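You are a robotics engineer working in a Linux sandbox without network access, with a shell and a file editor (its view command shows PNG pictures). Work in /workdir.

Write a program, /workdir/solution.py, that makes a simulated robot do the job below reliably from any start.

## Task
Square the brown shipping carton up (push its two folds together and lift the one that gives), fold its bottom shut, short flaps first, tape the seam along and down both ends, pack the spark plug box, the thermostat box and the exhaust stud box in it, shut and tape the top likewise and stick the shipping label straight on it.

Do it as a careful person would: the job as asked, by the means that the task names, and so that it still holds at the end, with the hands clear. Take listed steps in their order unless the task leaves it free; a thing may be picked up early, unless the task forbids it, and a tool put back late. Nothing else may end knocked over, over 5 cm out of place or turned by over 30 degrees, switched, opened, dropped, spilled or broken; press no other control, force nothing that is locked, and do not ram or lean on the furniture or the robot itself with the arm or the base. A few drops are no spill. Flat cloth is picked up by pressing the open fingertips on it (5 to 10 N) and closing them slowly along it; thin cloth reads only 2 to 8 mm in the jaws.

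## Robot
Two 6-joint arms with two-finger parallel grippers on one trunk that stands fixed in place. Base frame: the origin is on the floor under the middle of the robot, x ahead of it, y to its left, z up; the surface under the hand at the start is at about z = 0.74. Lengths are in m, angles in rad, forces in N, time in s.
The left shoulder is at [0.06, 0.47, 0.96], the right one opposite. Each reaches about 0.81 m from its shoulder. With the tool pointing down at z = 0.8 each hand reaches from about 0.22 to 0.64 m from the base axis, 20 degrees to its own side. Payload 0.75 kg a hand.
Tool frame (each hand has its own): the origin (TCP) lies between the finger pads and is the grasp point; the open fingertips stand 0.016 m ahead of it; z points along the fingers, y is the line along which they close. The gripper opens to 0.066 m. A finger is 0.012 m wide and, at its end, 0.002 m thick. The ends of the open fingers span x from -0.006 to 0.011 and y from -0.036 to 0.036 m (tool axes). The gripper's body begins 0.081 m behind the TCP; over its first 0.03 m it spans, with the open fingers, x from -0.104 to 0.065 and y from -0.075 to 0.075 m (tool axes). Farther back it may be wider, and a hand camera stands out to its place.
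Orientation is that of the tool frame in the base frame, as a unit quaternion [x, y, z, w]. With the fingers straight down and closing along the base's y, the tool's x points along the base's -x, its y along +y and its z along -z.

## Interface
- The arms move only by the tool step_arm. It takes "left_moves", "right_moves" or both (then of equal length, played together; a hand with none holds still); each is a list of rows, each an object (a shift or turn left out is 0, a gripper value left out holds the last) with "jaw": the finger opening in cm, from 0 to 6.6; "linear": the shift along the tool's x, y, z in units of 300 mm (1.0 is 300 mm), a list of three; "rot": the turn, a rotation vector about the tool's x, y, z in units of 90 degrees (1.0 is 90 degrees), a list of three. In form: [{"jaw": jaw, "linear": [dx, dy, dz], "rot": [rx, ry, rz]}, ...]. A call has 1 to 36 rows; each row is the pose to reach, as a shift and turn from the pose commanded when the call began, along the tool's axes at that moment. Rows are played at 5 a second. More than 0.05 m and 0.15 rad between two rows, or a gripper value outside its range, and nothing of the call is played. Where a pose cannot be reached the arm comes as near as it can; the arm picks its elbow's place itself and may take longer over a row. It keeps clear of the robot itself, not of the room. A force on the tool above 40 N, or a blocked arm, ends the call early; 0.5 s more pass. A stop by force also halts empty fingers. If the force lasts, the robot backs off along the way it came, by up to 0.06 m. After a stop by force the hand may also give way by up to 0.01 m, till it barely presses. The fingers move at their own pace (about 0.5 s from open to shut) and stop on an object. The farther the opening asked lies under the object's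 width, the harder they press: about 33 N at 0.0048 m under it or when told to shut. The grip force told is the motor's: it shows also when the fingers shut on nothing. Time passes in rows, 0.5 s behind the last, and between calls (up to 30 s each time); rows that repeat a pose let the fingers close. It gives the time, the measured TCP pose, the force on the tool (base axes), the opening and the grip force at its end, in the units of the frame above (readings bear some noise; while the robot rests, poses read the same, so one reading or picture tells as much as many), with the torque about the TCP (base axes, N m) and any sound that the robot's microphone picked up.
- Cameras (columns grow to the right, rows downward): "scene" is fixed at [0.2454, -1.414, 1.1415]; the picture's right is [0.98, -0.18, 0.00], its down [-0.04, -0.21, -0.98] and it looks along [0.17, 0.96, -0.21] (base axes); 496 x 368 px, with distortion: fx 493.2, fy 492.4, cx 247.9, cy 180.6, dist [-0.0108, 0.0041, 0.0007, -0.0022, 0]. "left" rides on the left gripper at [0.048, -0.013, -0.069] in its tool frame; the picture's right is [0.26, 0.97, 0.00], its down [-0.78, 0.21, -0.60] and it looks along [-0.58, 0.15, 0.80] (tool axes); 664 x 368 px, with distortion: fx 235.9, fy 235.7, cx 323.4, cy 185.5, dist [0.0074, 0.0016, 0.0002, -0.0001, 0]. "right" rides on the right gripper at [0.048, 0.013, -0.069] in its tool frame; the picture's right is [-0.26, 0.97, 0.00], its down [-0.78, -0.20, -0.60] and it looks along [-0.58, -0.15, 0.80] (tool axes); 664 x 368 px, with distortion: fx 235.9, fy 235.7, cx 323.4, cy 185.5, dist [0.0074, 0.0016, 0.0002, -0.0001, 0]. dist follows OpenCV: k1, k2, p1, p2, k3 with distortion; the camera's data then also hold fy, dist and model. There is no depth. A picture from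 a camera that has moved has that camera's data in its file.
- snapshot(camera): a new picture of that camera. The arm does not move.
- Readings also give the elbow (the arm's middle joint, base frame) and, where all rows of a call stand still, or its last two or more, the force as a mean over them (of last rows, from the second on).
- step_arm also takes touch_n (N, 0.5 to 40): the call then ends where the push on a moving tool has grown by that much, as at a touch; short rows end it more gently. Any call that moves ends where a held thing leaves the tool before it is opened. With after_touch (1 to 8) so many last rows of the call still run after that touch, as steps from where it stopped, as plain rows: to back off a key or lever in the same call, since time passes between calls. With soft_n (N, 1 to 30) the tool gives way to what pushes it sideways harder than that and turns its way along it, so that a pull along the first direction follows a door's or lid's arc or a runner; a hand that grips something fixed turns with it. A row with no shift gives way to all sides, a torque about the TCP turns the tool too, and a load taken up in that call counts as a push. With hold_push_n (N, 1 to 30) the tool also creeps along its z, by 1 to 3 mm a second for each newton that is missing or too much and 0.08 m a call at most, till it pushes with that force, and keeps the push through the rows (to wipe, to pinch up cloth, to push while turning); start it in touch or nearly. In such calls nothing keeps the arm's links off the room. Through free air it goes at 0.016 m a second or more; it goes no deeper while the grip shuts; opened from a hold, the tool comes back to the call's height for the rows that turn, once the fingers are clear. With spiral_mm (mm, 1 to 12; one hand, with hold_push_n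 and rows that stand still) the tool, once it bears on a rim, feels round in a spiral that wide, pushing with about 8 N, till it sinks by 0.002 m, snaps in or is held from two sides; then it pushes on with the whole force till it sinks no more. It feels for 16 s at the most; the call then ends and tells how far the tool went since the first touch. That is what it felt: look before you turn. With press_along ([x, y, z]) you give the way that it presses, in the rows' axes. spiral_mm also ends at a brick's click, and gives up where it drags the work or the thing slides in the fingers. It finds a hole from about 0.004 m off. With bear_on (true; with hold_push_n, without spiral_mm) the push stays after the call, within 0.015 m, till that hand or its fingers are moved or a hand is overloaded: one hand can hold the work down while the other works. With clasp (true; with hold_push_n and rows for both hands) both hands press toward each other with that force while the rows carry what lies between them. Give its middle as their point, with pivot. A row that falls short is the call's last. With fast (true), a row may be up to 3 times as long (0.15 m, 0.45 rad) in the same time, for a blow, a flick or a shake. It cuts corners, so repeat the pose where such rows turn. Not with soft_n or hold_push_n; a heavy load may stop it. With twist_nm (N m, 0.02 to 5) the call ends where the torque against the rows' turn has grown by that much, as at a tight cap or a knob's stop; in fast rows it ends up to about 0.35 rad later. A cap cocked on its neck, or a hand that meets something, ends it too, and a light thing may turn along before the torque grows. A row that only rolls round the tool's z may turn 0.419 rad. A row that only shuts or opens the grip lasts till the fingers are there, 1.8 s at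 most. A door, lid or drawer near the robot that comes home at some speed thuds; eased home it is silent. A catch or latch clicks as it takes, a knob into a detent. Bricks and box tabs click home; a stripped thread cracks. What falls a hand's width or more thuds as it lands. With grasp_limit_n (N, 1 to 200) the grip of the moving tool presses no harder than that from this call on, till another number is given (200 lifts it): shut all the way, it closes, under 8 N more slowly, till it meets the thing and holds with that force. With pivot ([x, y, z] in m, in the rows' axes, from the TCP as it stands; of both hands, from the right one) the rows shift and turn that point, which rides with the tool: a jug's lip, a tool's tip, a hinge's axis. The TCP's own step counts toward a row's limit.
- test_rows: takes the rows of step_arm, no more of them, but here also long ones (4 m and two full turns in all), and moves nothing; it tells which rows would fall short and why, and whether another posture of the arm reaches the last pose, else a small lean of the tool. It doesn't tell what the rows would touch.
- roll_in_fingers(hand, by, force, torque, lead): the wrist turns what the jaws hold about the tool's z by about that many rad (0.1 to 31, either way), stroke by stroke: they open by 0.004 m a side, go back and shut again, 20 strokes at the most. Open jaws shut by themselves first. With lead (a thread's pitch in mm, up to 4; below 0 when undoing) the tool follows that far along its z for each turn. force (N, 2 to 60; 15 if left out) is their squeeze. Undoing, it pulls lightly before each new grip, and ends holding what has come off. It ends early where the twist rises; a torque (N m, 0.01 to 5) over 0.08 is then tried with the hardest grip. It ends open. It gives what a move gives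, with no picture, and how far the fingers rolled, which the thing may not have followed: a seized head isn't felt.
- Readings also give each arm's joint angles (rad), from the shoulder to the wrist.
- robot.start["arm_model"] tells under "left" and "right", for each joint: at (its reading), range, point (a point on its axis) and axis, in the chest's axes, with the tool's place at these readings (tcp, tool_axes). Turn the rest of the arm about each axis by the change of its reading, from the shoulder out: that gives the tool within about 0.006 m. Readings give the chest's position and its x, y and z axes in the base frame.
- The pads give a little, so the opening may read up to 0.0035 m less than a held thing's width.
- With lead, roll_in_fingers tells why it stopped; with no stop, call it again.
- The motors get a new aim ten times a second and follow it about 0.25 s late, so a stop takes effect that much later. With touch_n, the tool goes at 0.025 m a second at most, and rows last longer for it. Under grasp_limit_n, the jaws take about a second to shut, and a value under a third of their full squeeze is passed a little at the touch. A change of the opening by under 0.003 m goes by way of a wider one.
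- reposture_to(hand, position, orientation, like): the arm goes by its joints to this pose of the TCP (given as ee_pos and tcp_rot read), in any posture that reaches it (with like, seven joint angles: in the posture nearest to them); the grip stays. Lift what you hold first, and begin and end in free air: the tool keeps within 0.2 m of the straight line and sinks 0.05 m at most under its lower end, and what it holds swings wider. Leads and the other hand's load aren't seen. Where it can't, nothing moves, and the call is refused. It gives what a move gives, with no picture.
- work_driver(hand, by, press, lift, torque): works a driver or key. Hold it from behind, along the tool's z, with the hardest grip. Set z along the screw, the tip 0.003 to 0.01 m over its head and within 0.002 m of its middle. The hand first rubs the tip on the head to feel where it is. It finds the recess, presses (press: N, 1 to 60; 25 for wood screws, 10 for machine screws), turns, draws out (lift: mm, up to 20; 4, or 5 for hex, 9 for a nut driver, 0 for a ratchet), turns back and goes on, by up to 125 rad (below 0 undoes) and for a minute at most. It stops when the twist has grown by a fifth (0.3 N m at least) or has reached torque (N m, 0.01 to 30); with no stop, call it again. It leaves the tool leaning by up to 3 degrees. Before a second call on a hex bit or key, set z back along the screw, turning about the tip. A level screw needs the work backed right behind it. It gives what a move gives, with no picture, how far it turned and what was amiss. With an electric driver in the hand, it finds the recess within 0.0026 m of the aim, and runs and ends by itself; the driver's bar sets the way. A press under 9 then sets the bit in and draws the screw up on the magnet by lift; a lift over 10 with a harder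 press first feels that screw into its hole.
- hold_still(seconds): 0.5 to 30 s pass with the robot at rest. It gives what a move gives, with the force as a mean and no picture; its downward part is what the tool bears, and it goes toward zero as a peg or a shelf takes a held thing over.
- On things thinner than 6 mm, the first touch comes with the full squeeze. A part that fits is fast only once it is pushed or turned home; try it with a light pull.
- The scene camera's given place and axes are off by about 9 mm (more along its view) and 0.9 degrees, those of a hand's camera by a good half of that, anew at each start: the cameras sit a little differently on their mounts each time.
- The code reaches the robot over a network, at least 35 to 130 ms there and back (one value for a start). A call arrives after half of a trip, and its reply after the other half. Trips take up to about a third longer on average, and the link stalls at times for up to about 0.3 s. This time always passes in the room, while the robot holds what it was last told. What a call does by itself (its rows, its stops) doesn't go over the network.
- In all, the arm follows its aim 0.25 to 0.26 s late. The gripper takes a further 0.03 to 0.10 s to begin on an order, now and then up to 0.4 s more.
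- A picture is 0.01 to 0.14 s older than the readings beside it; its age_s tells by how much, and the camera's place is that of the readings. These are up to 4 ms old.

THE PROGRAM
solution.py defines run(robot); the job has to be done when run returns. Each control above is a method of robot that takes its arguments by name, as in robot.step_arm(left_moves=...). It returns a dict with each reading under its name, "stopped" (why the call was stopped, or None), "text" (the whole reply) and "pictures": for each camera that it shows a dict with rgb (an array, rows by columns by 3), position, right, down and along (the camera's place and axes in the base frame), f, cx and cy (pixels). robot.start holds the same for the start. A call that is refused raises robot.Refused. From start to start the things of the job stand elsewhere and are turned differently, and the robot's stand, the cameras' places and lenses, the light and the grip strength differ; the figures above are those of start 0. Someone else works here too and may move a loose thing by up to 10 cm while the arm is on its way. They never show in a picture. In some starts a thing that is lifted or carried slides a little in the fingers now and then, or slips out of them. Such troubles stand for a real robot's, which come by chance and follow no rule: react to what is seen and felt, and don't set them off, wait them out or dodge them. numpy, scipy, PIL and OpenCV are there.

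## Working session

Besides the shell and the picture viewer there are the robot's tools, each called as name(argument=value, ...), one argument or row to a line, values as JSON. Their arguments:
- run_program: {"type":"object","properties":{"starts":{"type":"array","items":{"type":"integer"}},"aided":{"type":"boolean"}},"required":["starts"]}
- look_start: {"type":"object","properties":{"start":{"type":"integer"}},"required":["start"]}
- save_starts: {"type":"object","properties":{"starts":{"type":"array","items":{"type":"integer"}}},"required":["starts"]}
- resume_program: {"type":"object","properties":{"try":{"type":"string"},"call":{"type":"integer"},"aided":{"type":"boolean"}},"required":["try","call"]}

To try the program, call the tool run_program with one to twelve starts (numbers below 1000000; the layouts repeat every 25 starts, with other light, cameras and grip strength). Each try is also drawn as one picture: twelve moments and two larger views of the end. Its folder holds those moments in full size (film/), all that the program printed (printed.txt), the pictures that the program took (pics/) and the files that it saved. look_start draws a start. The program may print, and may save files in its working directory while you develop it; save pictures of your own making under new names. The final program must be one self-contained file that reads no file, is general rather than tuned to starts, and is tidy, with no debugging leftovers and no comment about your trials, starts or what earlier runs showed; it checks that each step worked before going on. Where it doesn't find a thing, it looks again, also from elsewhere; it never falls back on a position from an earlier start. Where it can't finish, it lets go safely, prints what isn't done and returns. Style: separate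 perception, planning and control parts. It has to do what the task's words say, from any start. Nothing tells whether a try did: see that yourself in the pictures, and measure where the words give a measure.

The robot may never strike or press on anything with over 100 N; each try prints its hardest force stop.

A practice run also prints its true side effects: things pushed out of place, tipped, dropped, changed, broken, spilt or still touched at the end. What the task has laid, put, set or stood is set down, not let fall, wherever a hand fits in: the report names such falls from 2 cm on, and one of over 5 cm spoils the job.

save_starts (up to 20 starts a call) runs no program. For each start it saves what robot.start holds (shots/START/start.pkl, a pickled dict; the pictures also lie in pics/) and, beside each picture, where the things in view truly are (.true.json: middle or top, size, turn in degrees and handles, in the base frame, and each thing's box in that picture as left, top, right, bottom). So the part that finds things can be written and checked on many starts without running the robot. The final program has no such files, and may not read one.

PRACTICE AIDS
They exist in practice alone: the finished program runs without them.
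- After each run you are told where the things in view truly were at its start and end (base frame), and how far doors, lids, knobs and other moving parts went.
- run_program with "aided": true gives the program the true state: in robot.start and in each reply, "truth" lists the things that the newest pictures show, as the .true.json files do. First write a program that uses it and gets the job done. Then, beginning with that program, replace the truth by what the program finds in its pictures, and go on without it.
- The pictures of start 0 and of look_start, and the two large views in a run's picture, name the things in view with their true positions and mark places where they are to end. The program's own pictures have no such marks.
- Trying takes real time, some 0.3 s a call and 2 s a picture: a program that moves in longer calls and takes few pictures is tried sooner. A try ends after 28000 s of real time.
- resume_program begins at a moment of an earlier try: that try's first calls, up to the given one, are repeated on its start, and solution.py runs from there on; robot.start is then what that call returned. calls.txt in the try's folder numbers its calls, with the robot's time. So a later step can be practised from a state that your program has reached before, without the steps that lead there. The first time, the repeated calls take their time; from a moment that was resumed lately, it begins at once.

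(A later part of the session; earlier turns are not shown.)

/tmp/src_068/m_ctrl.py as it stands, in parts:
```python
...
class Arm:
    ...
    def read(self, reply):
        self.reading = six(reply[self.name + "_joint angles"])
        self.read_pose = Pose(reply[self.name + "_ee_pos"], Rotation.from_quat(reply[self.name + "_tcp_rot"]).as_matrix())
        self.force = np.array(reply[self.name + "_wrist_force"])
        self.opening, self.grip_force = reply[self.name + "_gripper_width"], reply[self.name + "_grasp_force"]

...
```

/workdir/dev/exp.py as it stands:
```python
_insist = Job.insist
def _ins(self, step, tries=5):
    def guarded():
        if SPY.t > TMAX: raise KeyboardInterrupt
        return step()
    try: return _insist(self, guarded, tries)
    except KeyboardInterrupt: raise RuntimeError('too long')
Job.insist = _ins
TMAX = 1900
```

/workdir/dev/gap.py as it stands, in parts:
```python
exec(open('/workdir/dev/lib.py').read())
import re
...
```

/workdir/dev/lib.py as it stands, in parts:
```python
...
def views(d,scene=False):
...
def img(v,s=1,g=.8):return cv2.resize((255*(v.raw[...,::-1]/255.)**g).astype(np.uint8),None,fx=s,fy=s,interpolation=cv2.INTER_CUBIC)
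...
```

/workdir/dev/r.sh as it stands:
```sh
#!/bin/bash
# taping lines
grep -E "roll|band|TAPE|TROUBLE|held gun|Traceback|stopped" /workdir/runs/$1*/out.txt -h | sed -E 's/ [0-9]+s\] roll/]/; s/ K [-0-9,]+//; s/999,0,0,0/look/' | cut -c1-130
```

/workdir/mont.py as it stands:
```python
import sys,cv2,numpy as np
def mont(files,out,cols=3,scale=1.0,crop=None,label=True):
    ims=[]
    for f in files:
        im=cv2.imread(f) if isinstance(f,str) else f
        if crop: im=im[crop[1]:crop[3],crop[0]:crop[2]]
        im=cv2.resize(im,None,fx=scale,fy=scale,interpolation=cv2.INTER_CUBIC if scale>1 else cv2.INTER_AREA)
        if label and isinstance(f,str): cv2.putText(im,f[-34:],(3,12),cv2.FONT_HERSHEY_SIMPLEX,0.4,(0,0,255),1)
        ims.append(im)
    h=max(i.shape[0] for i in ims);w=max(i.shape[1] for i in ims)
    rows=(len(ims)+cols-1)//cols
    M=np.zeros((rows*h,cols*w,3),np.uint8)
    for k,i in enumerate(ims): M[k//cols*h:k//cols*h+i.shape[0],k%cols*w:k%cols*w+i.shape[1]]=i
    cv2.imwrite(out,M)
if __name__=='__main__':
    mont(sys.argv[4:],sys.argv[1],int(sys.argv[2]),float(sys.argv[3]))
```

```bash
cd /workdir; export OMP_NUM_THREADS=1; python3 - <<'E'
exec(open('/workdir/dev/lib.py').read())
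ims=[]
for d,ns in(('068_start40',(280,281,410,411)),('068_start37',(780,781))):
    V={v.n:v for v in views(d)}
    for n in ns:
        im=img(V[n],.75);cv2.putText(im,d[-2:]+' %d'%n,(2,14),0,.5,(0,255,0));ims.append(im)
cv2.imwrite('v/a.png',np.vstack([np.hstack(ims[i:i+2]) for i in(0,2,4)]))
E
dev/r.sh 068_start40 | sed -n '/^\[249/,/^\[264/p' | grep -v "look\|band"; dev/r.sh 068_start37 | sed -n '/^\[72[6-9]/,/^\[756/p' | grep -v "look\|band"
```

```text
[249] 112,-57,13,-5 true 125,4,-59 read 118,2,-59 lean 15,0 F 7,5,-13 w22.1 
[250] 112,-57,13,-9 true 124,3,-58 read 116,3,-57 lean 15,0 F 4,-11,-12 w23.1 
[251] 112,-3,15,-9 true 123,5,-5 read 114,4,-4 lean 17,1 F 4,2,-14 w23.3 rip
[255] 112,-57,13,-5 true 125,4,-60 read 118,2,-57 lean 15,1 F 9,2,-14 w22.3 
[256] 112,-57,13,-8 true 126,3,-59 read 116,3,-56 lean 16,1 F 6,-14,-7 w22.9 
[257] 112,-3,15,-8 true 123,4,-7 read 115,4,-3 lean 17,0 F 6,2,-14 w23.1 
[261] 112,-57,13,-5 true 126,6,-63 read 117,2,-58 lean 15,2 F 5,1,-13 w22.1 
[262] 112,-57,13,-9 true 124,4,-62 read 117,3,-57 lean 15,1 F 6,-13,-7 w22.9 
[263] 112,-3,15,-9 true 123,5,-10 read 115,4,-4 lean 17,1 F 6,2,-14 w23.1 
[263 508s] TROUBLE Failure("the tape's end does not stick") anchor_tape:2950<lay_strip:2868<tape_seam:2853<guarded:3239
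[281 552s] TAPE [-0.114 -0.114]
[313 605s] held gun true 5,0,-13 seen 5,0,-19
[325] 112,-57,13,-5 true 123,0,-56 read 120,3,-56 lean 14,-1 F 5,0,-14 w22.3 
[326] 112,-57,13,-9 true 124,2,-54 read 120,5,-54 lean 15,-1 F 8,-11,-12 w23.1 rip
[327] 112,-3,15,-9 true 121,1,-1 read 113,5,-1 lean 16,-1 F 4,2,-12 w23.1 rip
[331] 112,-57,13,-5 true 124,6,-58 read 120,5,-57 lean 14,1 F 6,-3,-11 w22.1 
[332] 112,-57,13,-8 true 123,7,-59 read 118,3,-56 lean 14,1 F 3,9,-9 w22.9 
[333] 112,-3,15,-8 true 122,8,-3 read 118,6,-1 lean 16,1 F 5,2,-14 w23.1 rip, rip
[334] 114,14,17,-8 true 100,10,10 read 96,8,13 lean 12,2 F 4,2,-13 w22.1 rip
[335] 102,21,18,0 true 108,7,21 read 101,3,23 lean 19,2 F 1,2,-13 w22.1 
[337] 90,16,18,0 true 97,2,13 read 92,3,16 lean 19,0 F 5,-10,-11 w22.1 
[338] 87,-2,17,0 true 98,4,8 read 92,10,10 lean 20,0 F -4,10,17 w22.1 
[340] 50,-4,16,0 true 63,2,8 read 59,6,9 lean 19,0 F 7,-10,-3 w22.1 rip
[342] 10,-4,15,0 true 23,5,8 read 19,10,9 lean 18,0 F 8,-10,-1 w22.1 rip
[347] -45,-4,13,0 true -33,2,9 read -37,8,9 lean 15,0 F 8,-9,-1 w22.1 rip, rip
[348] -104,-4,13,0 true -91,5,8 read -97,10,10 lean 15,0 F 10,-9,-2 w22.1 rip, rip
[349] -112,14,20,0 true -111,-2,13 read -114,1,14 lean 20,-1 F 13,-10,-12 w21.8 rip
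[350] -128,18,48,0 true -132,6,10 read -133,11,10 lean 47,-2 F 23,-13,-10 w21.8 
[351] -135,8,55,0 true -134,7,1 read -138,11,0 lean 55,-2 F 25,-15,-10 w21.8 
[352] -127,-12,59,0 true -126,6,-21 read -129,10,-23 lean 59,-1 F 9,-4,-2 w21.8 
[353] -110,-12,62,0 true -126,3,-16 read -126,11,-13 lean 58,-1 F -19,10,-7 w21.8 rip
[354] -110,-12,62,5 true -126,2,-22 read -126,14,-20 lean 61,-2 F 17,-14,-7 w22.1 
[355] -110,-12,62,9 true -125,1,-18 read -126,15,-19 lean 62,-3 F -2,-2,-4 w22.7 
[356] -110,-12,62,11 true -125,2,-11 read -121,14,-13 lean 65,-4 F -19,6,-4 w22.7 
[357] -110,-12,62,13 true -118,3,3 read -107,14,4 lean 69,-4 F -18,10,-1 w22.3 rip
[358] -110,-32,62,17 true -100,-6,10 read -91,14,2 lean 75,-7 F -8,4,4 w22.1 
[359] -110,-52,62,17 true -95,-22,10 read -85,13,-11 lean 76,-12 F 4,-1,4 w22.3 
[360] -110,-72,62,17 true -95,-30,6 read -88,12,-36 lean 74,-15 F -4,3,7 w23.1 
[361] -138,-36,55,0 true -173,-47,-19 read -142,20,-27 lean 45,-26 F -7,4,-10 w21.8 snap
[362] -135,18,48,0 true -171,-45,36 read -141,23,26 lean 39,-25 F -4,2,-11 w21.8 
[363] -142,8,55,0 true -180,-44,12 read -147,24,1 lean 45,-27 F 24,-16,-9 w21.8 
[364] -134,-13,59,0 true -167,-50,-10 read -134,18,-20 lean 49,-27 F -4,2,2 w21.8 
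[365] -106,-13,62,0 true -145,-51,0 read -112,20,-8 lean 50,-27 F -25,16,-4 w21.8 
[366] -140,-13,59,0 true -176,-45,-11 read -142,24,-19 lean 48,-27 F 28,-17,-7 w21.8 
[367] -140,-25,59,0 true -174,-48,-23 read -141,20,-32 lean 49,-27 F -26,19,-6 w21.8 
[368] -106,-25,62,0 true -146,-51,-13 read -114,20,-21 lean 50,-27 F -25,17,-6 w21.8 
[369] -106,-25,62,5 true -137,-50,-12 read -106,21,-22 lean 54,-27 F 15,-13,-4 w21.8 
[370] -106,-25,62,10 true -126,-52,0 read -96,19,-12 lean 58,-26 F -13,9,-7 w21.8 
[371] -106,-25,62,16 true -118,-53,16 read -88,19,0 lean 61,-26 F 8,-5,-10 w21.8 
[372] -106,-25,62,21 true -110,-50,33 read -82,19,15 lean 64,-24 F -20,14,-8 w21.8 
[373] -106,-45,62,22 true -108,-50,18 read -80,21,-1 lean 65,-24 F -4,2,3 w21.8 
[374] -106,-65,62,22 true -105,-49,9 read -78,21,-12 lean 66,-24 F -4,3,4 w21.8 
[375] -138,-36,55,0 true -174,-67,-17 read -142,4,-28 lean 45,-27 F -4,5,-11 w21.8 
[376] -142,18,48,0 true -177,-66,37 read -147,3,26 lean 39,-26 F -1,1,-12 w21.8 
[377] -149,8,55,0 true -185,-64,13 read -154,5,1 lean 45,-27 F 19,-11,-7 w21.8 
[378] -141,-13,59,0 true -176,-69,-9 read -143,1,-20 lean 49,-28 F -6,3,3 w21.8 
[379] -103,-13,62,0 true -142,-70,-1 read -110,1,-10 lean 50,-27 F -25,15,-4 w21.8 
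[380] -103,-13,62,5 true -132,-68,2 read -101,3,-10 lean 54,-27 F 19,-14,-6 w21.8 
[381] -103,-13,62,10 true -123,-72,24 read -92,0,11 lean 56,-27 F -21,14,-6 w21.8 
[382] -103,-13,62,15 true -117,-71,41 read -87,2,25 lean 59,-26 F 17,-12,-6 w21.8 
[383] -103,-13,62,20 true -108,-70,53 read -80,2,35 lean 63,-25 F -16,11,-3 w21.8 
[384] -103,-33,62,22 true -104,-67,34 read -77,4,12 lean 65,-24 F 0,0,0 w21.8 
[385] -103,-53,62,22 true -104,-69,13 read -76,2,-9 lean 65,-24 F -5,3,1 w21.8 
[386] -103,-73,62,22 true -101,-70,10 read -73,3,-15 lean 66,-24 F -5,3,6 w21.8 
[387] -110,-48,55,22 true -106,-72,24 read -80,2,1 lean 61,-25 F -21,13,-7 w21.8 
[388] -110,-54,39,22 true -88,-74,10 read -69,1,-14 lean 52,-24 F -18,12,-4 w21.8 
[389] -108,-58,31,22 true -74,-73,10 read -59,2,-16 lean 48,-24 F -16,12,2 w21.8 
[390] -110,-48,55,22 true -108,-78,17 read -78,1,-9 lean 59,-28 F 20,-13,-5 w21.8 
[391] -110,-54,39,22 true -92,-81,14 read -71,-1,-15 lean 51,-27 F -18,13,-5 w21.8 
[392] -108,-58,31,22 true -79,-82,8 read -61,0,-20 lean 46,-26 F -16,12,0 w21.8 
[393] -160,-50,42,0 true -199,-85,-29 read -164,2,-54 lean 33,-34 F 20,-13,-8 w21.8 
[411 842s] TAPE [0.063 0.024]
[445 895s] held gun true 3,-2,-14 seen 2,0,-19
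[460] 112,-57,13,-5 true 123,3,-57 read 121,2,-57 lean 14,0 F 10,2,-13 w22.3 
[461] 112,-57,13,-9 true 124,0,-58 read 119,2,-57 lean 15,0 F 2,-11,-5 w23.3 
[462] 112,-3,15,-9 true 124,2,-5 read 119,2,-4 lean 17,0 F 7,2,-11 w23.5 rip, rip
[463] 114,14,17,-9 true 90,10,12 read 88,7,13 lean 10,2 F 1,-1,-15 w21.8 rip
[464] 102,21,18,0 true 102,5,20 read 98,1,23 lean 19,2 F 1,2,-13 w21.8 
[466] 90,16,18,0 true 90,19,11 read 86,-2,12 lean 18,7 F -2,15,2 w21.8 
[467] 87,-2,17,0 true 92,27,10 read 90,10,11 lean 18,8 F -4,7,15 w21.8 
[469] 50,-4,16,0 true 57,24,10 read 58,6,9 lean 17,8 F 6,-9,0 w21.8 
[471] 10,-4,15,0 true 17,26,10 read 15,7,9 lean 17,8 F 8,-8,0 w21.8 
[479] -45,-4,13,0 true -38,27,10 read -39,10,9 lean 15,8 F 9,-8,1 w21.8 snap
[480] -104,-4,13,0 true -98,25,10 read -99,10,9 lean 14,7 F 10,-8,3 w21.8 
[481] -112,14,20,0 true -116,18,10 read -115,0,10 lean 19,6 F 13,-10,-11 w21.8 
[482] -128,18,48,0 true -134,23,6 read -132,6,8 lean 46,5 F 19,-11,-8 w21.8 
[483] -135,8,55,0 true -139,24,-3 read -139,7,-2 lean 54,5 F 20,-11,-7 w21.8 
[484] -127,-11,59,0 true -128,23,-24 read -127,6,-21 lean 58,5 F -2,3,0 w21.8 
[485] -110,-11,62,0 true -126,19,-25 read -117,8,-13 lean 55,4 F -26,12,-6 w22.7 
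[486] -110,-11,62,5 true -126,21,-33 read -121,12,-25 lean 56,4 F 5,-6,-3 w23.1 
[487] -110,-31,62,5 true -127,13,-59 read -119,8,-47 lean 55,3 F -2,0,1 w23.7 
[488] -110,-40,62,5 true -127,16,-68 read -119,8,-57 lean 55,4 F 0,-4,1 w23.7 
[489] -138,-36,55,0 true -162,19,-51 read -140,24,-31 lean 45,0 F -6,2,-11 w23.5 
[490] -135,18,48,0 true -162,15,3 read -137,18,20 lean 38,0 F -10,5,-8 w23.5 
[491] -142,8,55,0 true -167,12,-21 read -145,17,-1 lean 46,-1 F 19,-11,-5 w23.5 
[492] -134,-12,59,0 true -154,11,-45 read -133,15,-23 lean 50,-1 F 1,1,1 w23.5 
[493] -106,-12,62,0 true -128,16,-36 read -107,19,-13 lean 52,0 F -23,14,-7 w23.5 
[494] -106,-12,62,5 true -126,19,-30 read -117,18,-20 lean 54,2 F -14,9,-9 w23.5 
[495] -106,-32,62,5 true -126,21,-61 read -117,19,-49 lean 55,2 F -9,0,2 w23.7 
[496] -106,-39,62,5 true -125,22,-67 read -116,20,-55 lean 55,2 F -7,1,2 w23.7 
[497] -138,-36,55,0 true -167,2,-55 read -141,2,-32 lean 44,1 F -5,4,-12 w23.9 
[498] -142,18,48,0 true -171,4,4 read -143,3,23 lean 37,2 F -3,2,-12 w23.9 
[499] -149,8,55,0 true -177,-2,-24 read -152,-2,-2 lean 44,0 F 22,-11,-7 w23.9 
[500] -141,-11,59,0 true -164,-5,-44 read -142,-4,-20 lean 49,0 F -2,2,1 w23.9 
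[501] -103,-11,62,0 true -127,-1,-38 read -104,-1,-12 lean 50,1 F -22,11,-6 w23.9 
[502] -103,-11,62,5 true -126,4,-35 read -117,2,-25 lean 51,2 F -7,4,-8 w24.1 rip
[503] -103,-31,62,5 true -127,6,-65 read -119,1,-54 lean 52,2 F -6,0,2 w24.4 rip
[504] -110,-48,55,5 true -128,8,-64 read -122,4,-56 lean 47,2 F -19,10,-7 w24.6 
[505] -110,-54,39,5 true -138,3,-63 read -127,0,-57 lean 30,3 F -19,10,-4 w24.4 
[506] -108,-58,31,5 true -145,1,-58 read -135,0,-54 lean 21,3 F -19,9,1 w24.4 
[507] -110,-48,55,5 true -131,3,-76 read -123,1,-67 lean 47,1 F 17,-10,-4 w24.4 
[508] -110,-54,39,5 true -137,1,-63 read -127,-1,-57 lean 30,2 F -20,11,-5 w24.4 
[509] -108,-58,31,5 true -146,0,-58 read -135,-1,-54 lean 21,3 F -21,10,0 w24.4 
[510] -160,-50,42,0 true -194,0,-76 read -161,0,-58 lean 31,1 F 20,-11,-6 w24.1 
[528 1084s] TAPE [0.063 0.063]
[686 1366s] held gun true 4,-2,-10 seen 4,0,-15
[697] 112,-57,13,-5 true 126,5,-58 read 119,5,-58 lean 16,0 F 6,4,-9 w22.5 rip
[698] 112,-57,13,-7 true 125,2,-58 read 117,2,-59 lean 16,0 F 2,17,-5 w22.7 
[699] 112,-57,13,-9 true 124,6,-57 read 118,3,-58 lean 15,1 F 4,-13,-3 w23.3 
[700] 112,-3,15,-9 true 126,6,-6 read 115,4,-7 lean 18,1 F 7,1,-14 w23.3 snap, rip, rip, rip
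[701] 114,14,17,-9 true 98,8,9 read 94,6,9 lean 12,1 F 3,2,-15 w22.1 rip
[702] 102,21,18,0 true 105,2,21 read 100,-1,21 lean 19,1 F 1,2,-11 w22.1 
[704] 90,16,18,0 true 96,5,19 read 88,1,19 lean 20,2 F 5,-6,-3 w22.1 
[705] 87,-2,17,0 true 93,4,8 read 89,5,8 lean 19,1 F -4,2,11 w22.1 
[707] 50,-4,16,0 true 61,4,8 read 55,5,8 lean 19,1 F 7,-8,2 w22.1 rip
[709] 10,-4,15,0 true 21,3,8 read 16,3,7 lean 17,1 F 9,-10,0 w22.1 rip
[715] -45,-4,13,0 true -35,-1,8 read -40,4,8 lean 15,1 F 10,-8,1 w22.1 rip, rip
[716] -104,-4,13,0 true -96,0,8 read -100,3,7 lean 15,1 F 12,-8,1 w22.1 rip, rip
[717] -112,14,20,0 true -111,-7,12 read -113,-4,12 lean 20,-1 F 14,-10,-8 w21.8 rip
[718] -128,18,48,0 true -131,1,11 read -132,4,11 lean 47,-2 F 20,-12,-5 w21.8 
[719] -135,8,55,0 true -136,5,1 read -138,8,0 lean 54,-1 F 22,-13,-5 w21.8 
[720] -127,-12,59,0 true -128,3,-21 read -129,6,-21 lean 58,-1 F 1,0,0 w21.8 
[721] -110,-12,62,0 true -126,-3,-26 read -120,7,-18 lean 56,-3 F -26,14,-10 w22.5 
[722] -110,-12,62,5 true -126,-8,-29 read -120,9,-23 lean 56,-5 F 15,-14,-2 w23.1 
[723] -110,-32,62,5 true -128,-11,-52 read -119,7,-43 lean 55,-6 F -2,-2,1 w23.3 
[724] -110,-45,62,5 true -128,-11,-64 read -119,7,-56 lean 55,-6 F -6,1,1 w23.3 
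[725] -138,-36,55,0 true -162,1,-54 read -140,19,-37 lean 45,-6 F -5,1,-11 w23.3 
[726] -135,18,48,0 true -162,-3,-1 read -138,15,14 lean 38,-6 F -22,13,-6 w23.3 
[727] -142,8,55,0 true -166,-1,-17 read -145,17,-1 lean 45,-6 F 24,-14,-5 w23.3 
[728] -134,-12,59,0 true -155,-3,-40 read -134,15,-21 lean 50,-6 F 4,-2,1 w23.3 
[729] -106,-12,62,0 true -129,-3,-36 read -109,17,-16 lean 51,-6 F -24,14,-9 w23.3 
[730] -106,-12,62,5 true -128,-1,-32 read -119,18,-23 lean 53,-5 F -12,6,-12 w23.7 
[731] -106,-32,62,5 true -128,-5,-57 read -118,16,-48 lean 53,-6 F -1,-2,0 w23.9 rip
[732] -106,-40,62,5 true -129,-6,-66 read -118,16,-58 lean 53,-7 F 11,-10,0 w23.9 snap, rip
[733] -110,-48,55,5 true -129,-1,-63 read -118,20,-56 lean 47,-7 F -22,12,-10 w23.9 
[734] -110,-54,39,5 true -139,-6,-62 read -126,15,-58 lean 31,-6 F -19,10,-7 w23.9 
[735] -108,-58,31,5 true -145,-5,-57 read -133,14,-55 lean 23,-5 F -21,10,-2 w23.9 
[736] -110,-48,55,5 true -130,-1,-68 read -119,19,-61 lean 47,-7 F 19,-12,-2 w23.9 
[737] -110,-54,39,5 true -138,-7,-62 read -126,15,-57 lean 31,-6 F -19,12,-6 w23.9 
[738] -108,-58,31,5 true -146,-6,-58 read -133,15,-55 lean 22,-5 F -20,11,-3 w23.9 
[739] -160,-50,42,0 true -190,1,-70 read -162,18,-57 lean 31,-5 F 21,-12,-4 w23.7 
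[755 1533s] TAPE [0.072 0.072]
[728] 112,-57,13,-5 true 124,3,-54 read 119,6,-55 lean 16,0 F 6,0,-5 w22.8 
[729] 112,-57,13,-11 true 126,7,-58 read 111,3,-58 lean 16,2 F 6,12,-6 w23.7 rip
[730] 112,-57,13,-14 true 125,10,-56 read 111,8,-56 lean 15,2 F 5,-12,-1 w24.2 snap, rip
[731] 112,-3,15,-14 true 122,9,-1 read 108,3,-1 lean 16,3 F 5,0,-12 w24.2 snap, rip, snap, rip
[732] 114,14,17,-14 true 89,15,13 read 80,12,16 lean 9,3 F 2,0,-13 w22.3 
[733] 102,21,18,0 true 114,8,22 read 103,2,22 lean 21,3 F 2,2,-11 w22.1 
[735] 90,16,18,0 true 102,1,16 read 89,1,17 lean 21,1 F 6,-12,-8 w22.1 
[736] 87,-2,17,0 true 99,2,8 read 89,8,9 lean 20,1 F -4,3,11 w22.1 snap, rip
[738] 50,-4,16,0 true 67,1,8 read 56,8,8 lean 20,1 F 7,-8,1 w22.1 rip
[740] 10,-4,15,0 true 27,-3,8 read 16,4,7 lean 19,1 F 8,-8,1 w22.1 rip
[747] -45,-4,13,0 true -26,-2,8 read -39,4,7 lean 18,1 F 9,-8,2 w22.1 rip, rip
[748] -104,-4,13,0 true -88,-2,8 read -99,6,7 lean 17,1 F 11,-7,2 w22.1 rip, rip
[749] -112,14,20,0 true -104,-10,13 read -113,-5,11 lean 22,-1 F 13,-9,-7 w22.1 
[750] -128,18,48,0 true -120,3,19 read -129,10,14 lean 50,-1 F 20,-10,-5 w22.1 
[751] -135,8,55,0 true -126,5,10 read -135,10,3 lean 57,0 F 19,-10,-3 w22.1 
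[752] -127,-14,59,0 true -126,-2,-18 read -132,9,-21 lean 59,-1 F -1,1,0 w22.1 rip
[753] -110,-14,62,0 true -127,-4,-28 read -127,12,-26 lean 58,-2 F -18,5,-4 w22.5 rip
[754] -110,-14,62,5 true -125,0,-17 read -127,14,-22 lean 62,-2 F 10,-11,-3 w22.5 rip
[755] -110,-14,62,12 true -108,4,7 read -100,17,2 lean 70,-4 F -2,2,-1 w22.5 rip
[756] -110,-14,62,19 true -96,-9,29 read -88,5,23 lean 75,-3 F -19,13,-10 w22.5 
```

View /workdir/v/a.png

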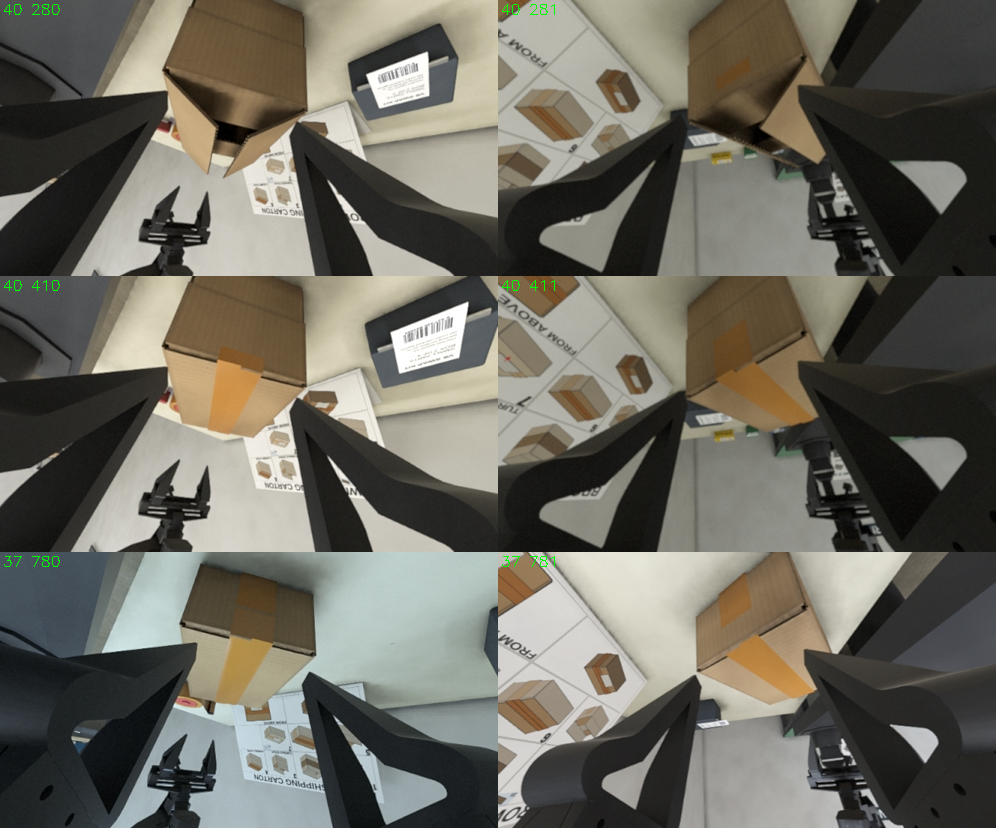

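```bash
cd /workdir; ls src dev; wc -l src/*; cat mk.sh
```

```text
dev:
an.py
base0.py
c1.py
c2.py
c3.py
c4.py
c5.py
c6.py
c7.py
c8.py
cal1.py
cal2.py
col.py
dry.py
dry0.py
dry1.py
dry_patch.py
e1.py
e2.py
e3.py
ed.py
exp.py
exp_base.py
exp_station.py
final.py
fing.py
fit0.py
gap.py
gg.py
gs.py
gy.py
gy2.py
gy3.py
gy4.py
harness.py
harness_old.py
hv.py
ident.py
ident2.py
kin.py
kp.py
kp2.py
lab.py
lg.py
lib.py
old1.py
old2.py
old3.py
r.sh
s.sh
t1.py
t10.py
t11.py
t12.py
t13.py
t2.py
t3.py
t4.py
t5.py
t6.py
t7.py
t8.py
t9.py
top.py
tp.py
tq.py
truth.py
tw.py
w1.py
w2.py
w3.py

src:
a_head.py
a_shape.py
b_kin.py
c_view.py
d_calib.py
e_things.py
f_world.py
h_plan.py
i_route.py
j_grasp.py
k_moves.py
l_layout.py
m_ctrl.py
n_look.py
p_job.py
q_run.py
   146 src/a_head.py
   126 src/a_shape.py
    91 src/b_kin.py
   218 src/c_view.py
   151 src/d_calib.py
   402 src/e_things.py
    27 src/f_world.py
    54 src/h_plan.py
   117 src/i_route.py
    66 src/j_grasp.py
   361 src/k_moves.py
   246 src/l_layout.py
   310 src/m_ctrl.py
   200 src/n_look.py
   594 src/p_job.py
    12 src/q_run.py
  3121 total
#!/bin/bash
# usage: mk.sh LAST [rundir:checkpoint ...]
cd /workdir; cat src/*.py dev/harness.py dev/truth.py dev/exp.py > solution.py
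echo "LAST=$1;RESUME=[]" >> solution.py; shift
for a in "$@"; do d=${a%:*}; k=${a#*:}; l=$(grep "CHECKPOINT $k " runs/$d/out.txt); echo "$d $l"; echo "RESUME.append(('$d',$k,${l##* }))" >> solution.py; done
python3 -m py_compile solution.py; date +%T
```

```bash
cd /workdir; cat src/p_job.py | head -420
```

```text
# =============================================================================
# The job
# =============================================================================

STAYS_OPEN = 50 * DEG
CREASING_TIME = 6.0
FULL_TAIL, LEAST_TAIL = 0.051, 0.033
# A picture that shows something quite unexpected can also make a fit break down.
TROUBLES = (Failure, ArithmeticError, LookupError, ValueError, cv2.error)


class Job:
    """The steps of the job. Each looks before it acts and checks its result, so that it can be tried again."""

    def __init__(self, robot):
        self.world = World()
        self.pilot = Pilot(robot, self.world)
        self.lookout = Lookout(self.pilot, self.world)
        self.left, self.right = self.arms = self.pilot.arms
        self.squaring_station = self.folding_station = self.taping_station = None
        self.grasp = self.gun_home = self.labelling = None
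        self.manoeuvres = []
        self.squeeze = 0.022
        self.jammed = self.gun_is_out = False

    def steps(self):
        closing = [("fold the short flaps", self.fold_short_flaps), ("fold the long flaps", self.fold_long_flaps),
                   ("tape the seam", self.tape_seam)]
        return [("look over the table", self.lay_out), ("square the carton up", self.square_up),
                ("stand the carton up", self.stand_up), *((f"{what} of the bottom", step) for what, step in closing),
                ("turn the carton over", self.turn_over), ("spread the top flaps", self.splay),
                *((f"pack the {name}", partial(self.pack, name)) for name in PACKING),
                *((f"{what} of the top", step) for what, step in closing), ("stick the label on", self.stick_label)]

    def insist(self, step, tries=5):
        for left in reversed(range(tries)):
            try:
                self.put_back()
                return step()
            except TROUBLES as trouble:
                note("TROUBLE", repr(trouble)[:90], where())
                self.withdraw()
                if not left:
                    raise

    def withdraw(self):
        """Draw the hands away from whatever they were doing."""
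        self.pilot.halt()
        self.lookout.in_doubt = True
        for arm in self.arms:
            with suppress(Failure):
                self.pilot.retreat([arm], 0.04, 0.03)

    def put_back(self):
        """Return a box or the tape gun that a failed try has left in a hand or out of its place."""
        if self.world.carried and self.grasp.arm.held_width:
            self.set_down(self.grasp.arm, self.grasp.pose, HOVER, JAW_OPEN)
        self.world.carried = None
        if self.gun_is_out:
            self.return_gun()

    def leave(self):
        """Set down what the hands still hold and take them clear."""
        for chore in (self.put_back, self.put_back, partial(self.pilot.begin, {})):
            try:
                chore()
            except TROUBLES:
                self.withdraw()

    # ---- making room

    def lay_out(self):
        self.lookout.survey()
        world, arms, self.gun_home = self.world, self.arms, self.world.gun
        self.taping_station, taping = plan_taping_station(arms, world.table, world.furniture)
        self.folding_station, folding = plan_folding_station(arms, world.table, world.fixtures, self.taping_station)
        self.squaring_station, squaring = plan_squaring_station(arms, world.table, world.fixtures, self.folding_station)
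        self.manoeuvres = taping + folding + squaring
        probe("survey")

    def clear_table(self, manoeuvres):
        """Put aside the boxes that are in the way of these manoeuvres."""
        for _ in range(8):
            plan = plan_clearing(self.arms, self.world, manoeuvres, self.folding_station)
            if not plan:
                return
            name, grasp, place = plan
            grasp = grasp.adapted(self.lookout.goods(name))
            if grasp:
                self.take(name, grasp)
                self.set_down(grasp.arm, place.pose @ grasp.hold, HOVER, JAW_OPEN)
                self.world.goods[name] = place
                probe(name)
        raise Failure("the boxes do not stay out of the way")

    def take(self, name, grasp):
        pilot, arm = self.pilot, grasp.arm
        pilot.begin({arm: [grasp.pose + HOVER * EZ, grasp.pose]}, jaws={arm: JAW_OPEN}, within=0.003)
        seen = find_goods(name, [pilot.look(arm)], self.world.table)
        probe(name, seen)
        if seen and not grasp.adapted(seen):
            self.world.goods[name] = seen
            raise Failure(f"the {name} has been moved")
        pilot.travel({arm: grasp.pose}, SLOW, within=0.002)
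        pilot.seize(arm, name, grasp.box.size[0], 0.007, JAW_OPEN)
        self.grasp, self.world.carried = grasp, name
        arm.load = Block(grasp.hold.inverse(), grasp.box.size + 0.01).spheres
        pilot.move({arm: grasp.pose + HOVER * EZ})

    def set_down(self, arm, pose, height, jaw):
        """Lower a box from this height until it rests on something, and let it go."""
        pilot = self.pilot
        pilot.go({arm: [pose + height * EZ, pose]}, within=0.003)
        pilot.travel({arm: pose + 0.045 * EZ}, BRISK, within=0.002)
        for above in (0.022, 0):
            pilot.move({arm: pose + above * EZ}, SLOW)
            if arm.lag[2] < -0.01:
                pilot.move({arm: arm.aim - (arm.lag[2] + 0.003) * EZ}, SLOW)
                break
        pilot.grip(arm, jaw)
        self.world.carried = None
        pilot.move({arm: [arm.aim @ Pose(-0.025 * EZ), pose + height * EZ]})

    # ---- erecting the carton

    def place_flat_carton(self):
        """Slide the flat carton to where both hands can work on it; gives its pose."""
        world, pilot, flat = self.world, self.pilot, self.lookout.calibration.carton
        for _ in range(7):
            self.clear_table(self.manoeuvres + list(slidings(self.arms, world, flat, self.squaring_station)))
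            flat = self.lookout.flat_carton(flat)
            shift, turn = flat.gap(self.squaring_station)
            if shift < 0.02 and turn < 5 * DEG:
                return flat
            plan = plan_sliding(self.arms, world, flat, self.squaring_station)
            pilot.begin(plan.ways, jaws=plan.jaws)
            self.lookout.confirm_carton(next(iter(plan.ways)))
            if isinstance(plan, Shifting):
                self.bear(plan, 0.008, [(1, SLOW)], rises=(0.002, 0.004))
                pilot.retreat(self.arms, 0.0, 0.05)
            else:
                arm, way = plan.arm, plan.ways[plan.arm]
                rise = (pilot.touch_table({arm: way[1]})[0] + 0.003) * EZ
                pilot.queue({arm: way[1] + rise}, SLOW)
                pilot.queue({arm: plan.push(0) + rise}, SLOW)
                pilot.move({arm: lambda share: plan.push(share) + rise}, SLOW)
                pilot.move({arm: [plan.push(1, 0.015) + rise, way[-1]]})
            flat = plan.goal
        raise Failure("the flat carton does not slide into place")

    def square_up(self):
        carton = self.lookout.known_carton() if self.lookout.foreseen else self.world.carton
        if carton.skew < STAYS_OPEN:
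            carton = self.open_carton(self.place_flat_carton() if carton.skew < 10 * DEG else flat_under(carton))
        if carton.skew < STAYS_OPEN:
            raise Failure("the carton has not stayed open")

    def open_carton(self, flat):
        """Push the folds together, lift the one that gives and bend the carton past square; gives the carton."""
        pilot, (left, right) = self.pilot, self.arms
        plan = Squaring(self.arms, flat)
        pilot.begin(plan.ways, jaws=plan.jaws)
        self.lookout.confirm_carton(left)
        self.lookout.foreseen = [opened_up := Squaring.result(flat)]
        left_height, right_height = pilot.touch_table({left: plan.stop(0.011, 0), right: plan.push(0.014, 0)})
        pilot.queue({left: plan.stop(0.001, left_height)}, CREEP)
        pilot.move({left: plan.stop(0.001, left_height - 0.002)}, CREEP)
        pilot.travel({right: plan.push(0.008, right_height + 0.008)}, CREEP, within=0.001)
        pilot.move({right: plan.push(-0.011, right_height + 0.009)}, CREEP)
        met = flat.local(right.pose(plan.LIFTING_TIP))[0] - FLAT_HALF
        probe("state", "met", round(met, 4), round(left_height, 4), round(right_height, 4))
        felt = Squaring(self.arms, flat @ Pose((met, 0, right_height)))
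        self.squeeze += 0.003
        pilot.move({right: felt.push(-self.squeeze, 0.019)}, CREEP / 2)
        probe("state", "squeezed")
        for start, end in pairwise(vec(6, 20, 45, 75, 94) * DEG):
            pilot.move({left: plan.stop(0.001, left_height + 0.002 * min(1.5, end) - 0.001, end),
                        right: span(partial(felt.lift, squeeze=self.squeeze), start, end)}, SLOW)
            probe("state", "lift")
        pilot.queue({right: span(lambda lean: felt.lift(94 * DEG, lean=lean), 0, 31 * DEG)}, SLOW)
        pilot.move({right: felt.bend(0)}, CREEP)
        pilot.queue({left: plan.ways[left][-1]})
        for stage in range(5):
            pilot.move({right: span(felt.bend, stage, stage + 1)}, SLOW)
            probe("state", "bend")
        pilot.retreat([right], 0.0, 0.06)
        return self.lookout.carton(opened_up)

    def stand_up(self):
        pilot, carton = self.pilot, self.lookout.known_carton()
        if carton.upright:
            return
        plan = plan_standing(self.arms, self.world.things, carton, self.folding_station)
        arm, way = plan.arm, plan.ways[plan.arm]
        pilot.begin(plan.ways, jaws=plan.jaws)
        self.lookout.confirm_carton(arm)
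        pilot.travel({arm: way[1]}, SLOW, within=0.002)
        pilot.queue({arm: plan.hold(0)}, SLOW, jaws={arm: 0.012})
        pilot.seize(arm, "flap", BOARD, 0.0025, plan.jaws[arm])
        probe("state", "pinched", arm.name, arm.opening)
        self.lookout.foreseen = plan.cartons[-1:]
        try:
            pilot.move({arm: plan.hold})
            pilot.move({arm: plan.hold(1) - (plan.LIFT + 0.001) * EZ}, CREEP)
            probe("state", "stood")
        finally:
            pilot.grip(arm, 0.04)
        pilot.move({arm: way[-1]})
        if not self.lookout.carton(plan.cartons[-1]).upright:
            raise Failure("the carton does not stand")

    # ---- moving it between the hands

    def bear(self, plan, squeeze, legs, rises=()):
        """Clasp the carton, take it through the plan's stages, each leg at its speed, and let go.
        Fingertips that start on the table first rise off it, where they would jam."""
        gap, start = self.pilot.clasp(plan, squeeze), 0
        rises = {arm: (rise - min(0, arm.lag[2])) * EZ for arm, rise in zip(self.arms, rises)}

        def pose(arm, stage):
            return plan.clasp(arm, stage, gap) + rises.get(arm, 0)
        probe("state", "clasped", round(gap, 4))
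        self.pilot.queue({arm: pose(arm, 0) for arm in rises}, CREEP)
        for end, speed in legs:
            self.pilot.move({arm: span(partial(pose, arm), start, end) for arm in self.arms}, speed)
            probe("state", "borne")
            start = end
        self.pilot.move({arm: plan.ways[arm][-1] + rises.get(arm, 0) for arm in self.arms}, SLOW)

    def bring_to(self, station, within=0.02, work=None):
        """Carry the upright carton to a station, unless it is there or the work can be done where it is; gives the carton."""
        for _ in range(3):
            carton = self.lookout.known_carton()
            shift, turn = station_of(carton).gap(station)
            if max(shift, 0.2 * turn) < within or work and work(self.arms, carton).merit(self.world.things) > 0.3:
                return carton
            plan = plan_carrying(self.arms, self.world.things, carton, station)
            self.pilot.begin(plan.ways, jaws=plan.jaws)
            self.lookout.confirm_carton(self.left)
            self.bear(plan, 0.01, [(1, SLOW)])
            self.lookout.carton(plan.cartons[-1].resting())
        raise Failure("the carton does not follow the hands")

    def turn_over(self):
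        if self.lookout.known_carton().flaps[1].min() > SHUT_FLAP:
            return
        plan = plan_turning(self.arms, self.world.things, self.bring_to(self.taping_station, 0.03), self.folding_station)
        self.pilot.begin(plan.ways, jaws=plan.jaws)
        self.lookout.confirm_carton(self.left)
        self.lookout.foreseen = [turned := plan.cartons[-1].turned_over().resting()]
        self.bear(plan, 0.016, [(1, SLOW), (5, BRISK), (6, CREEP)])
        if self.lookout.carton(turned).flaps[1].min() < SHUT_FLAP:
            raise Failure("the carton has not turned over")

    # ---- flaps

    def swing_flaps(self, plan, start, end, rounds=0):
        paths = {arm: span(partial(plan.push, arm), start, end) for arm in self.arms}
        self.pilot.press(paths, rounds) if rounds else self.pilot.move(paths, SLOW)
        probe("state", "swing", round(end / DEG))

    def reach_flaps(self, plan):
        self.pilot.begin(plan.ways, jaws=plan.jaws)
        self.lookout.confirm_carton(self.left)
        self.pilot.travel({arm: way[1] for arm, way in plan.ways.items()}, BRISK, within=0.002)
        self.pilot.queue({arm: plan.push(arm, plan.start) for arm in self.arms}, SLOW)

    def fold_short_flaps(self):
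        carton = self.bring_to(self.folding_station, 0.03, ShortFolding)
        plan = ShortFolding(self.arms, carton)
        self.reach_flaps(plan)
        self.swing_flaps(plan, 0, np.pi / 2, 2)
        self.swing_flaps(plan, np.pi / 2, plan.OVERBEND, 2)
        self.pilot.pause(CREASING_TIME)
        self.swing_flaps(plan, plan.OVERBEND, 70 * DEG)
        self.pilot.retreat(self.arms, 0.06, 0.0)
        squared = Carton(carton.pose, np.pi / 2, carton.flaps)
        if self.lookout.carton(squared.folded(np.pi / 2, carton.flaps[0, 0])).flaps[0, 1::2].min() < 45 * DEG:
            raise Failure("a short flap has sprung open")

    def fold_long_flaps(self):
        """They jam on a short flap that has sprung up a little; the next try then folds the short ones again."""
        if self.jammed and self.lookout.known_carton().flaps[0, ::2].max() < 20 * DEG:
            self.fold_short_flaps()
        carton = self.bring_to(self.folding_station, 0.03)
        plan = LongFolding(self.arms, carton)
        self.reach_flaps(plan)
        self.swing_flaps(plan, plan.start, 0)
        self.jammed = True
        self.swing_flaps(plan, 0, 100 * DEG)
        self.jammed = False
        self.pilot.pause(CREASING_TIME)
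        self.swing_flaps(plan, 100 * DEG, 40 * DEG)
        self.pilot.retreat(self.arms, 0.0, 0.04)
        if self.lookout.carton(carton.folded(np.pi / 2, 48 * DEG)).flaps[0].min() < 30 * DEG:
            raise Failure("a long flap has sprung open")

    def splay(self):
        carton = self.bring_to(self.folding_station)
        plan = Splaying(self.arms, carton)
        self.reach_flaps(plan)
        self.swing_flaps(plan, 0, plan.OVERBEND, 1)
        self.swing_flaps(plan, plan.OVERBEND, -30 * DEG)
        self.pilot.retreat(self.arms, 0.0, 0.05)
        if self.lookout.carton(carton.folded(0, plan.REST)).flaps[0, ::2].max() > -35 * DEG:
            raise Failure("a long flap has not stayed out")

    # ---- packing

    def pack(self, name):
        world, lookout = self.world, self.lookout
        if not (lookout.in_doubt and lookout.packed(name)):
            self.put_in(name, self.bring_to(self.folding_station, 0.035))
            if not lookout.packed(name):
                raise Failure(f"the {name} is not in the carton")
        probe(name, None, "packed")
        del world.goods[name]

    def put_in(self, name, carton):
        box = self.lookout.goods(name)
        plan = plan_packing(self.arms[:1], box, name, carton, self.world.obstacles(box))
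        if not plan:
            self.clear_table(self.manoeuvres)
            raise Failure(f"the {name} could not be packed from where it was")
        grasp, pose = plan
        self.take(name, grasp)
        self.pilot.go({grasp.arm: [pose + 0.16 * EZ, pose]})
        self.lookout.confirm_carton(grasp.arm)
        self.set_down(grasp.arm, pose, 0.16, box.size[0] + 0.008)

    # ---- taping

    def tape_seam(self):
        """A strip that leaves a gap or runs only part of the way down an end gets another laid over it."""
        if not (self.lookout.in_doubt and self.lookout.taped(FULL_TAIL)):
            self.lay_strip()
            if not self.lookout.taped(FULL_TAIL):
                self.lay_strip()
                if not self.lookout.taped(LEAST_TAIL):
                    raise Failure("the tape does not cover the seam and both ends")

    def lay_strip(self):
        plan = Taping(self.arms, self.bring_to(self.taping_station, 0.015))
        gun = self.lookout.gun()
        self.take_gun(gun, plan.postures[self.right][1])
        if gun_offset(gun, self.gun_home) > 0.04:  # somebody has given it a new place
            self.gun_home = gun
        self.pilot.go({self.right: plan.ways[self.right]}, BRISK, within=0.002)
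        plan = Taping(self.arms, self.world.carton, self.lookout.gun_in_hand(plan))
        self.hold_flaps(plan)
        self.anchor_tape(plan)
        self.lay_tape(plan)
        self.cut_tape(plan, self.lay_tail(plan))
        self.return_gun()

    def take_gun(self, gun, bend=None):
        pilot, arm, way = self.pilot, self.right, Taping.taking(gun)
        self.gun_is_out = True
        pilot.go({arm: way}, jaws={arm: 0.044}, bend=bend)
        if not gun_lies_at(pilot.look(arm), gun):
            raise Failure("the tape gun has been moved")
        pilot.travel({arm: way[1]}, SLOW, within=0.001)
        pilot.seize(arm, "tape gun's handle", 0.022, 0.004, 0.044)
        arm.load, self.world.gun = GUN.at(Taping.GRIP.inverse()), None
        pilot.move({arm: way[1] + 0.06 * EZ}, SLOW)

    def return_gun(self):
        world, arm = self.world, self.right
        for _ in range(4):
            if arm.held_width:
                self.set_gun_down()
            gun = self.lookout.gun()
            if gun_offset(gun, self.gun_home) < 0.032:
                self.gun_is_out = False
                return
            obstacles = world.furniture + world.carton.panels()
            if gun.R[2, 2] > 0 and room(arm, Taping.taking(gun), obstacles, 0.044) > 0.007:
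                self.take_gun(gun)
            else:
                self.right_gun(plan_righting(arm, obstacles, gun, self.gun_home))
        raise Failure("the tape gun is not back in its place")

    def right_gun(self, plan):
        pilot, arm = self.pilot, self.right
        way, laying = plan.ways[arm], plan.laying.ways[arm]
        pilot.begin(plan.ways, jaws=plan.jaws, bend=plan.postures[arm][1])
        pilot.travel({arm: way[1]}, SLOW, within=0.002)
        pilot.seize(arm, "tape gun's handle", 0.026, 0.008, plan.jaws[arm])
        try:
            pilot.move({arm: way[2:]}, SLOW)
            arm.load, self.world.gun = plan.load, None
            pilot.go({arm: laying}, SLOW, within=0.002, bend=arm.bend)
            pilot.move({arm: laying[1:]}, SLOW)
            self.world.gun = self.gun_home
        finally:
            pilot.grip(arm, plan.jaws[arm])
        pilot.retreat([arm], 0.05, 0.0)

    def set_gun_down(self):
        pilot, arm, pose = self.pilot, self.right, self.gun_home @ Taping.GRIP
        pilot.begin({arm: [pose + 0.07 * EZ, pose]}, BRISK, bend=arm.bend)
        pilot.move({arm: pose + 0.04 * EZ}, SLOW)
        with suppress(Blocked):
            pilot.move({arm: pose + 0.001 * EZ}, CREEP / 2, touch_n=15)
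        probe("state", "gun down", (arm.pose.p - pose.p).round(3))
        pilot.grip(arm, 0.044)
        self.world.gun = self.gun_home
        pilot.move({arm: arm.aim @ Pose(-0.05 * EZ)}, SLOW)

    def hold_flaps(self, plan):
        pilot, arm = self.pilot, self.left
        pilot.go({arm: plan.ways[arm]}, within=0.002)
        self.lookout.confirm_carton(arm)
        pilot.move({arm: plan.hold_flaps(0)}, SLOW)
        pilot.grip(arm, 0.04)
        pilot.move({arm: plan.hold_flaps(plan.FIRMLY)}, CREEP)
        probe("state", "holding")
        self.world.carton = self.world.carton.folded(np.pi / 2, np.pi / 2)
```

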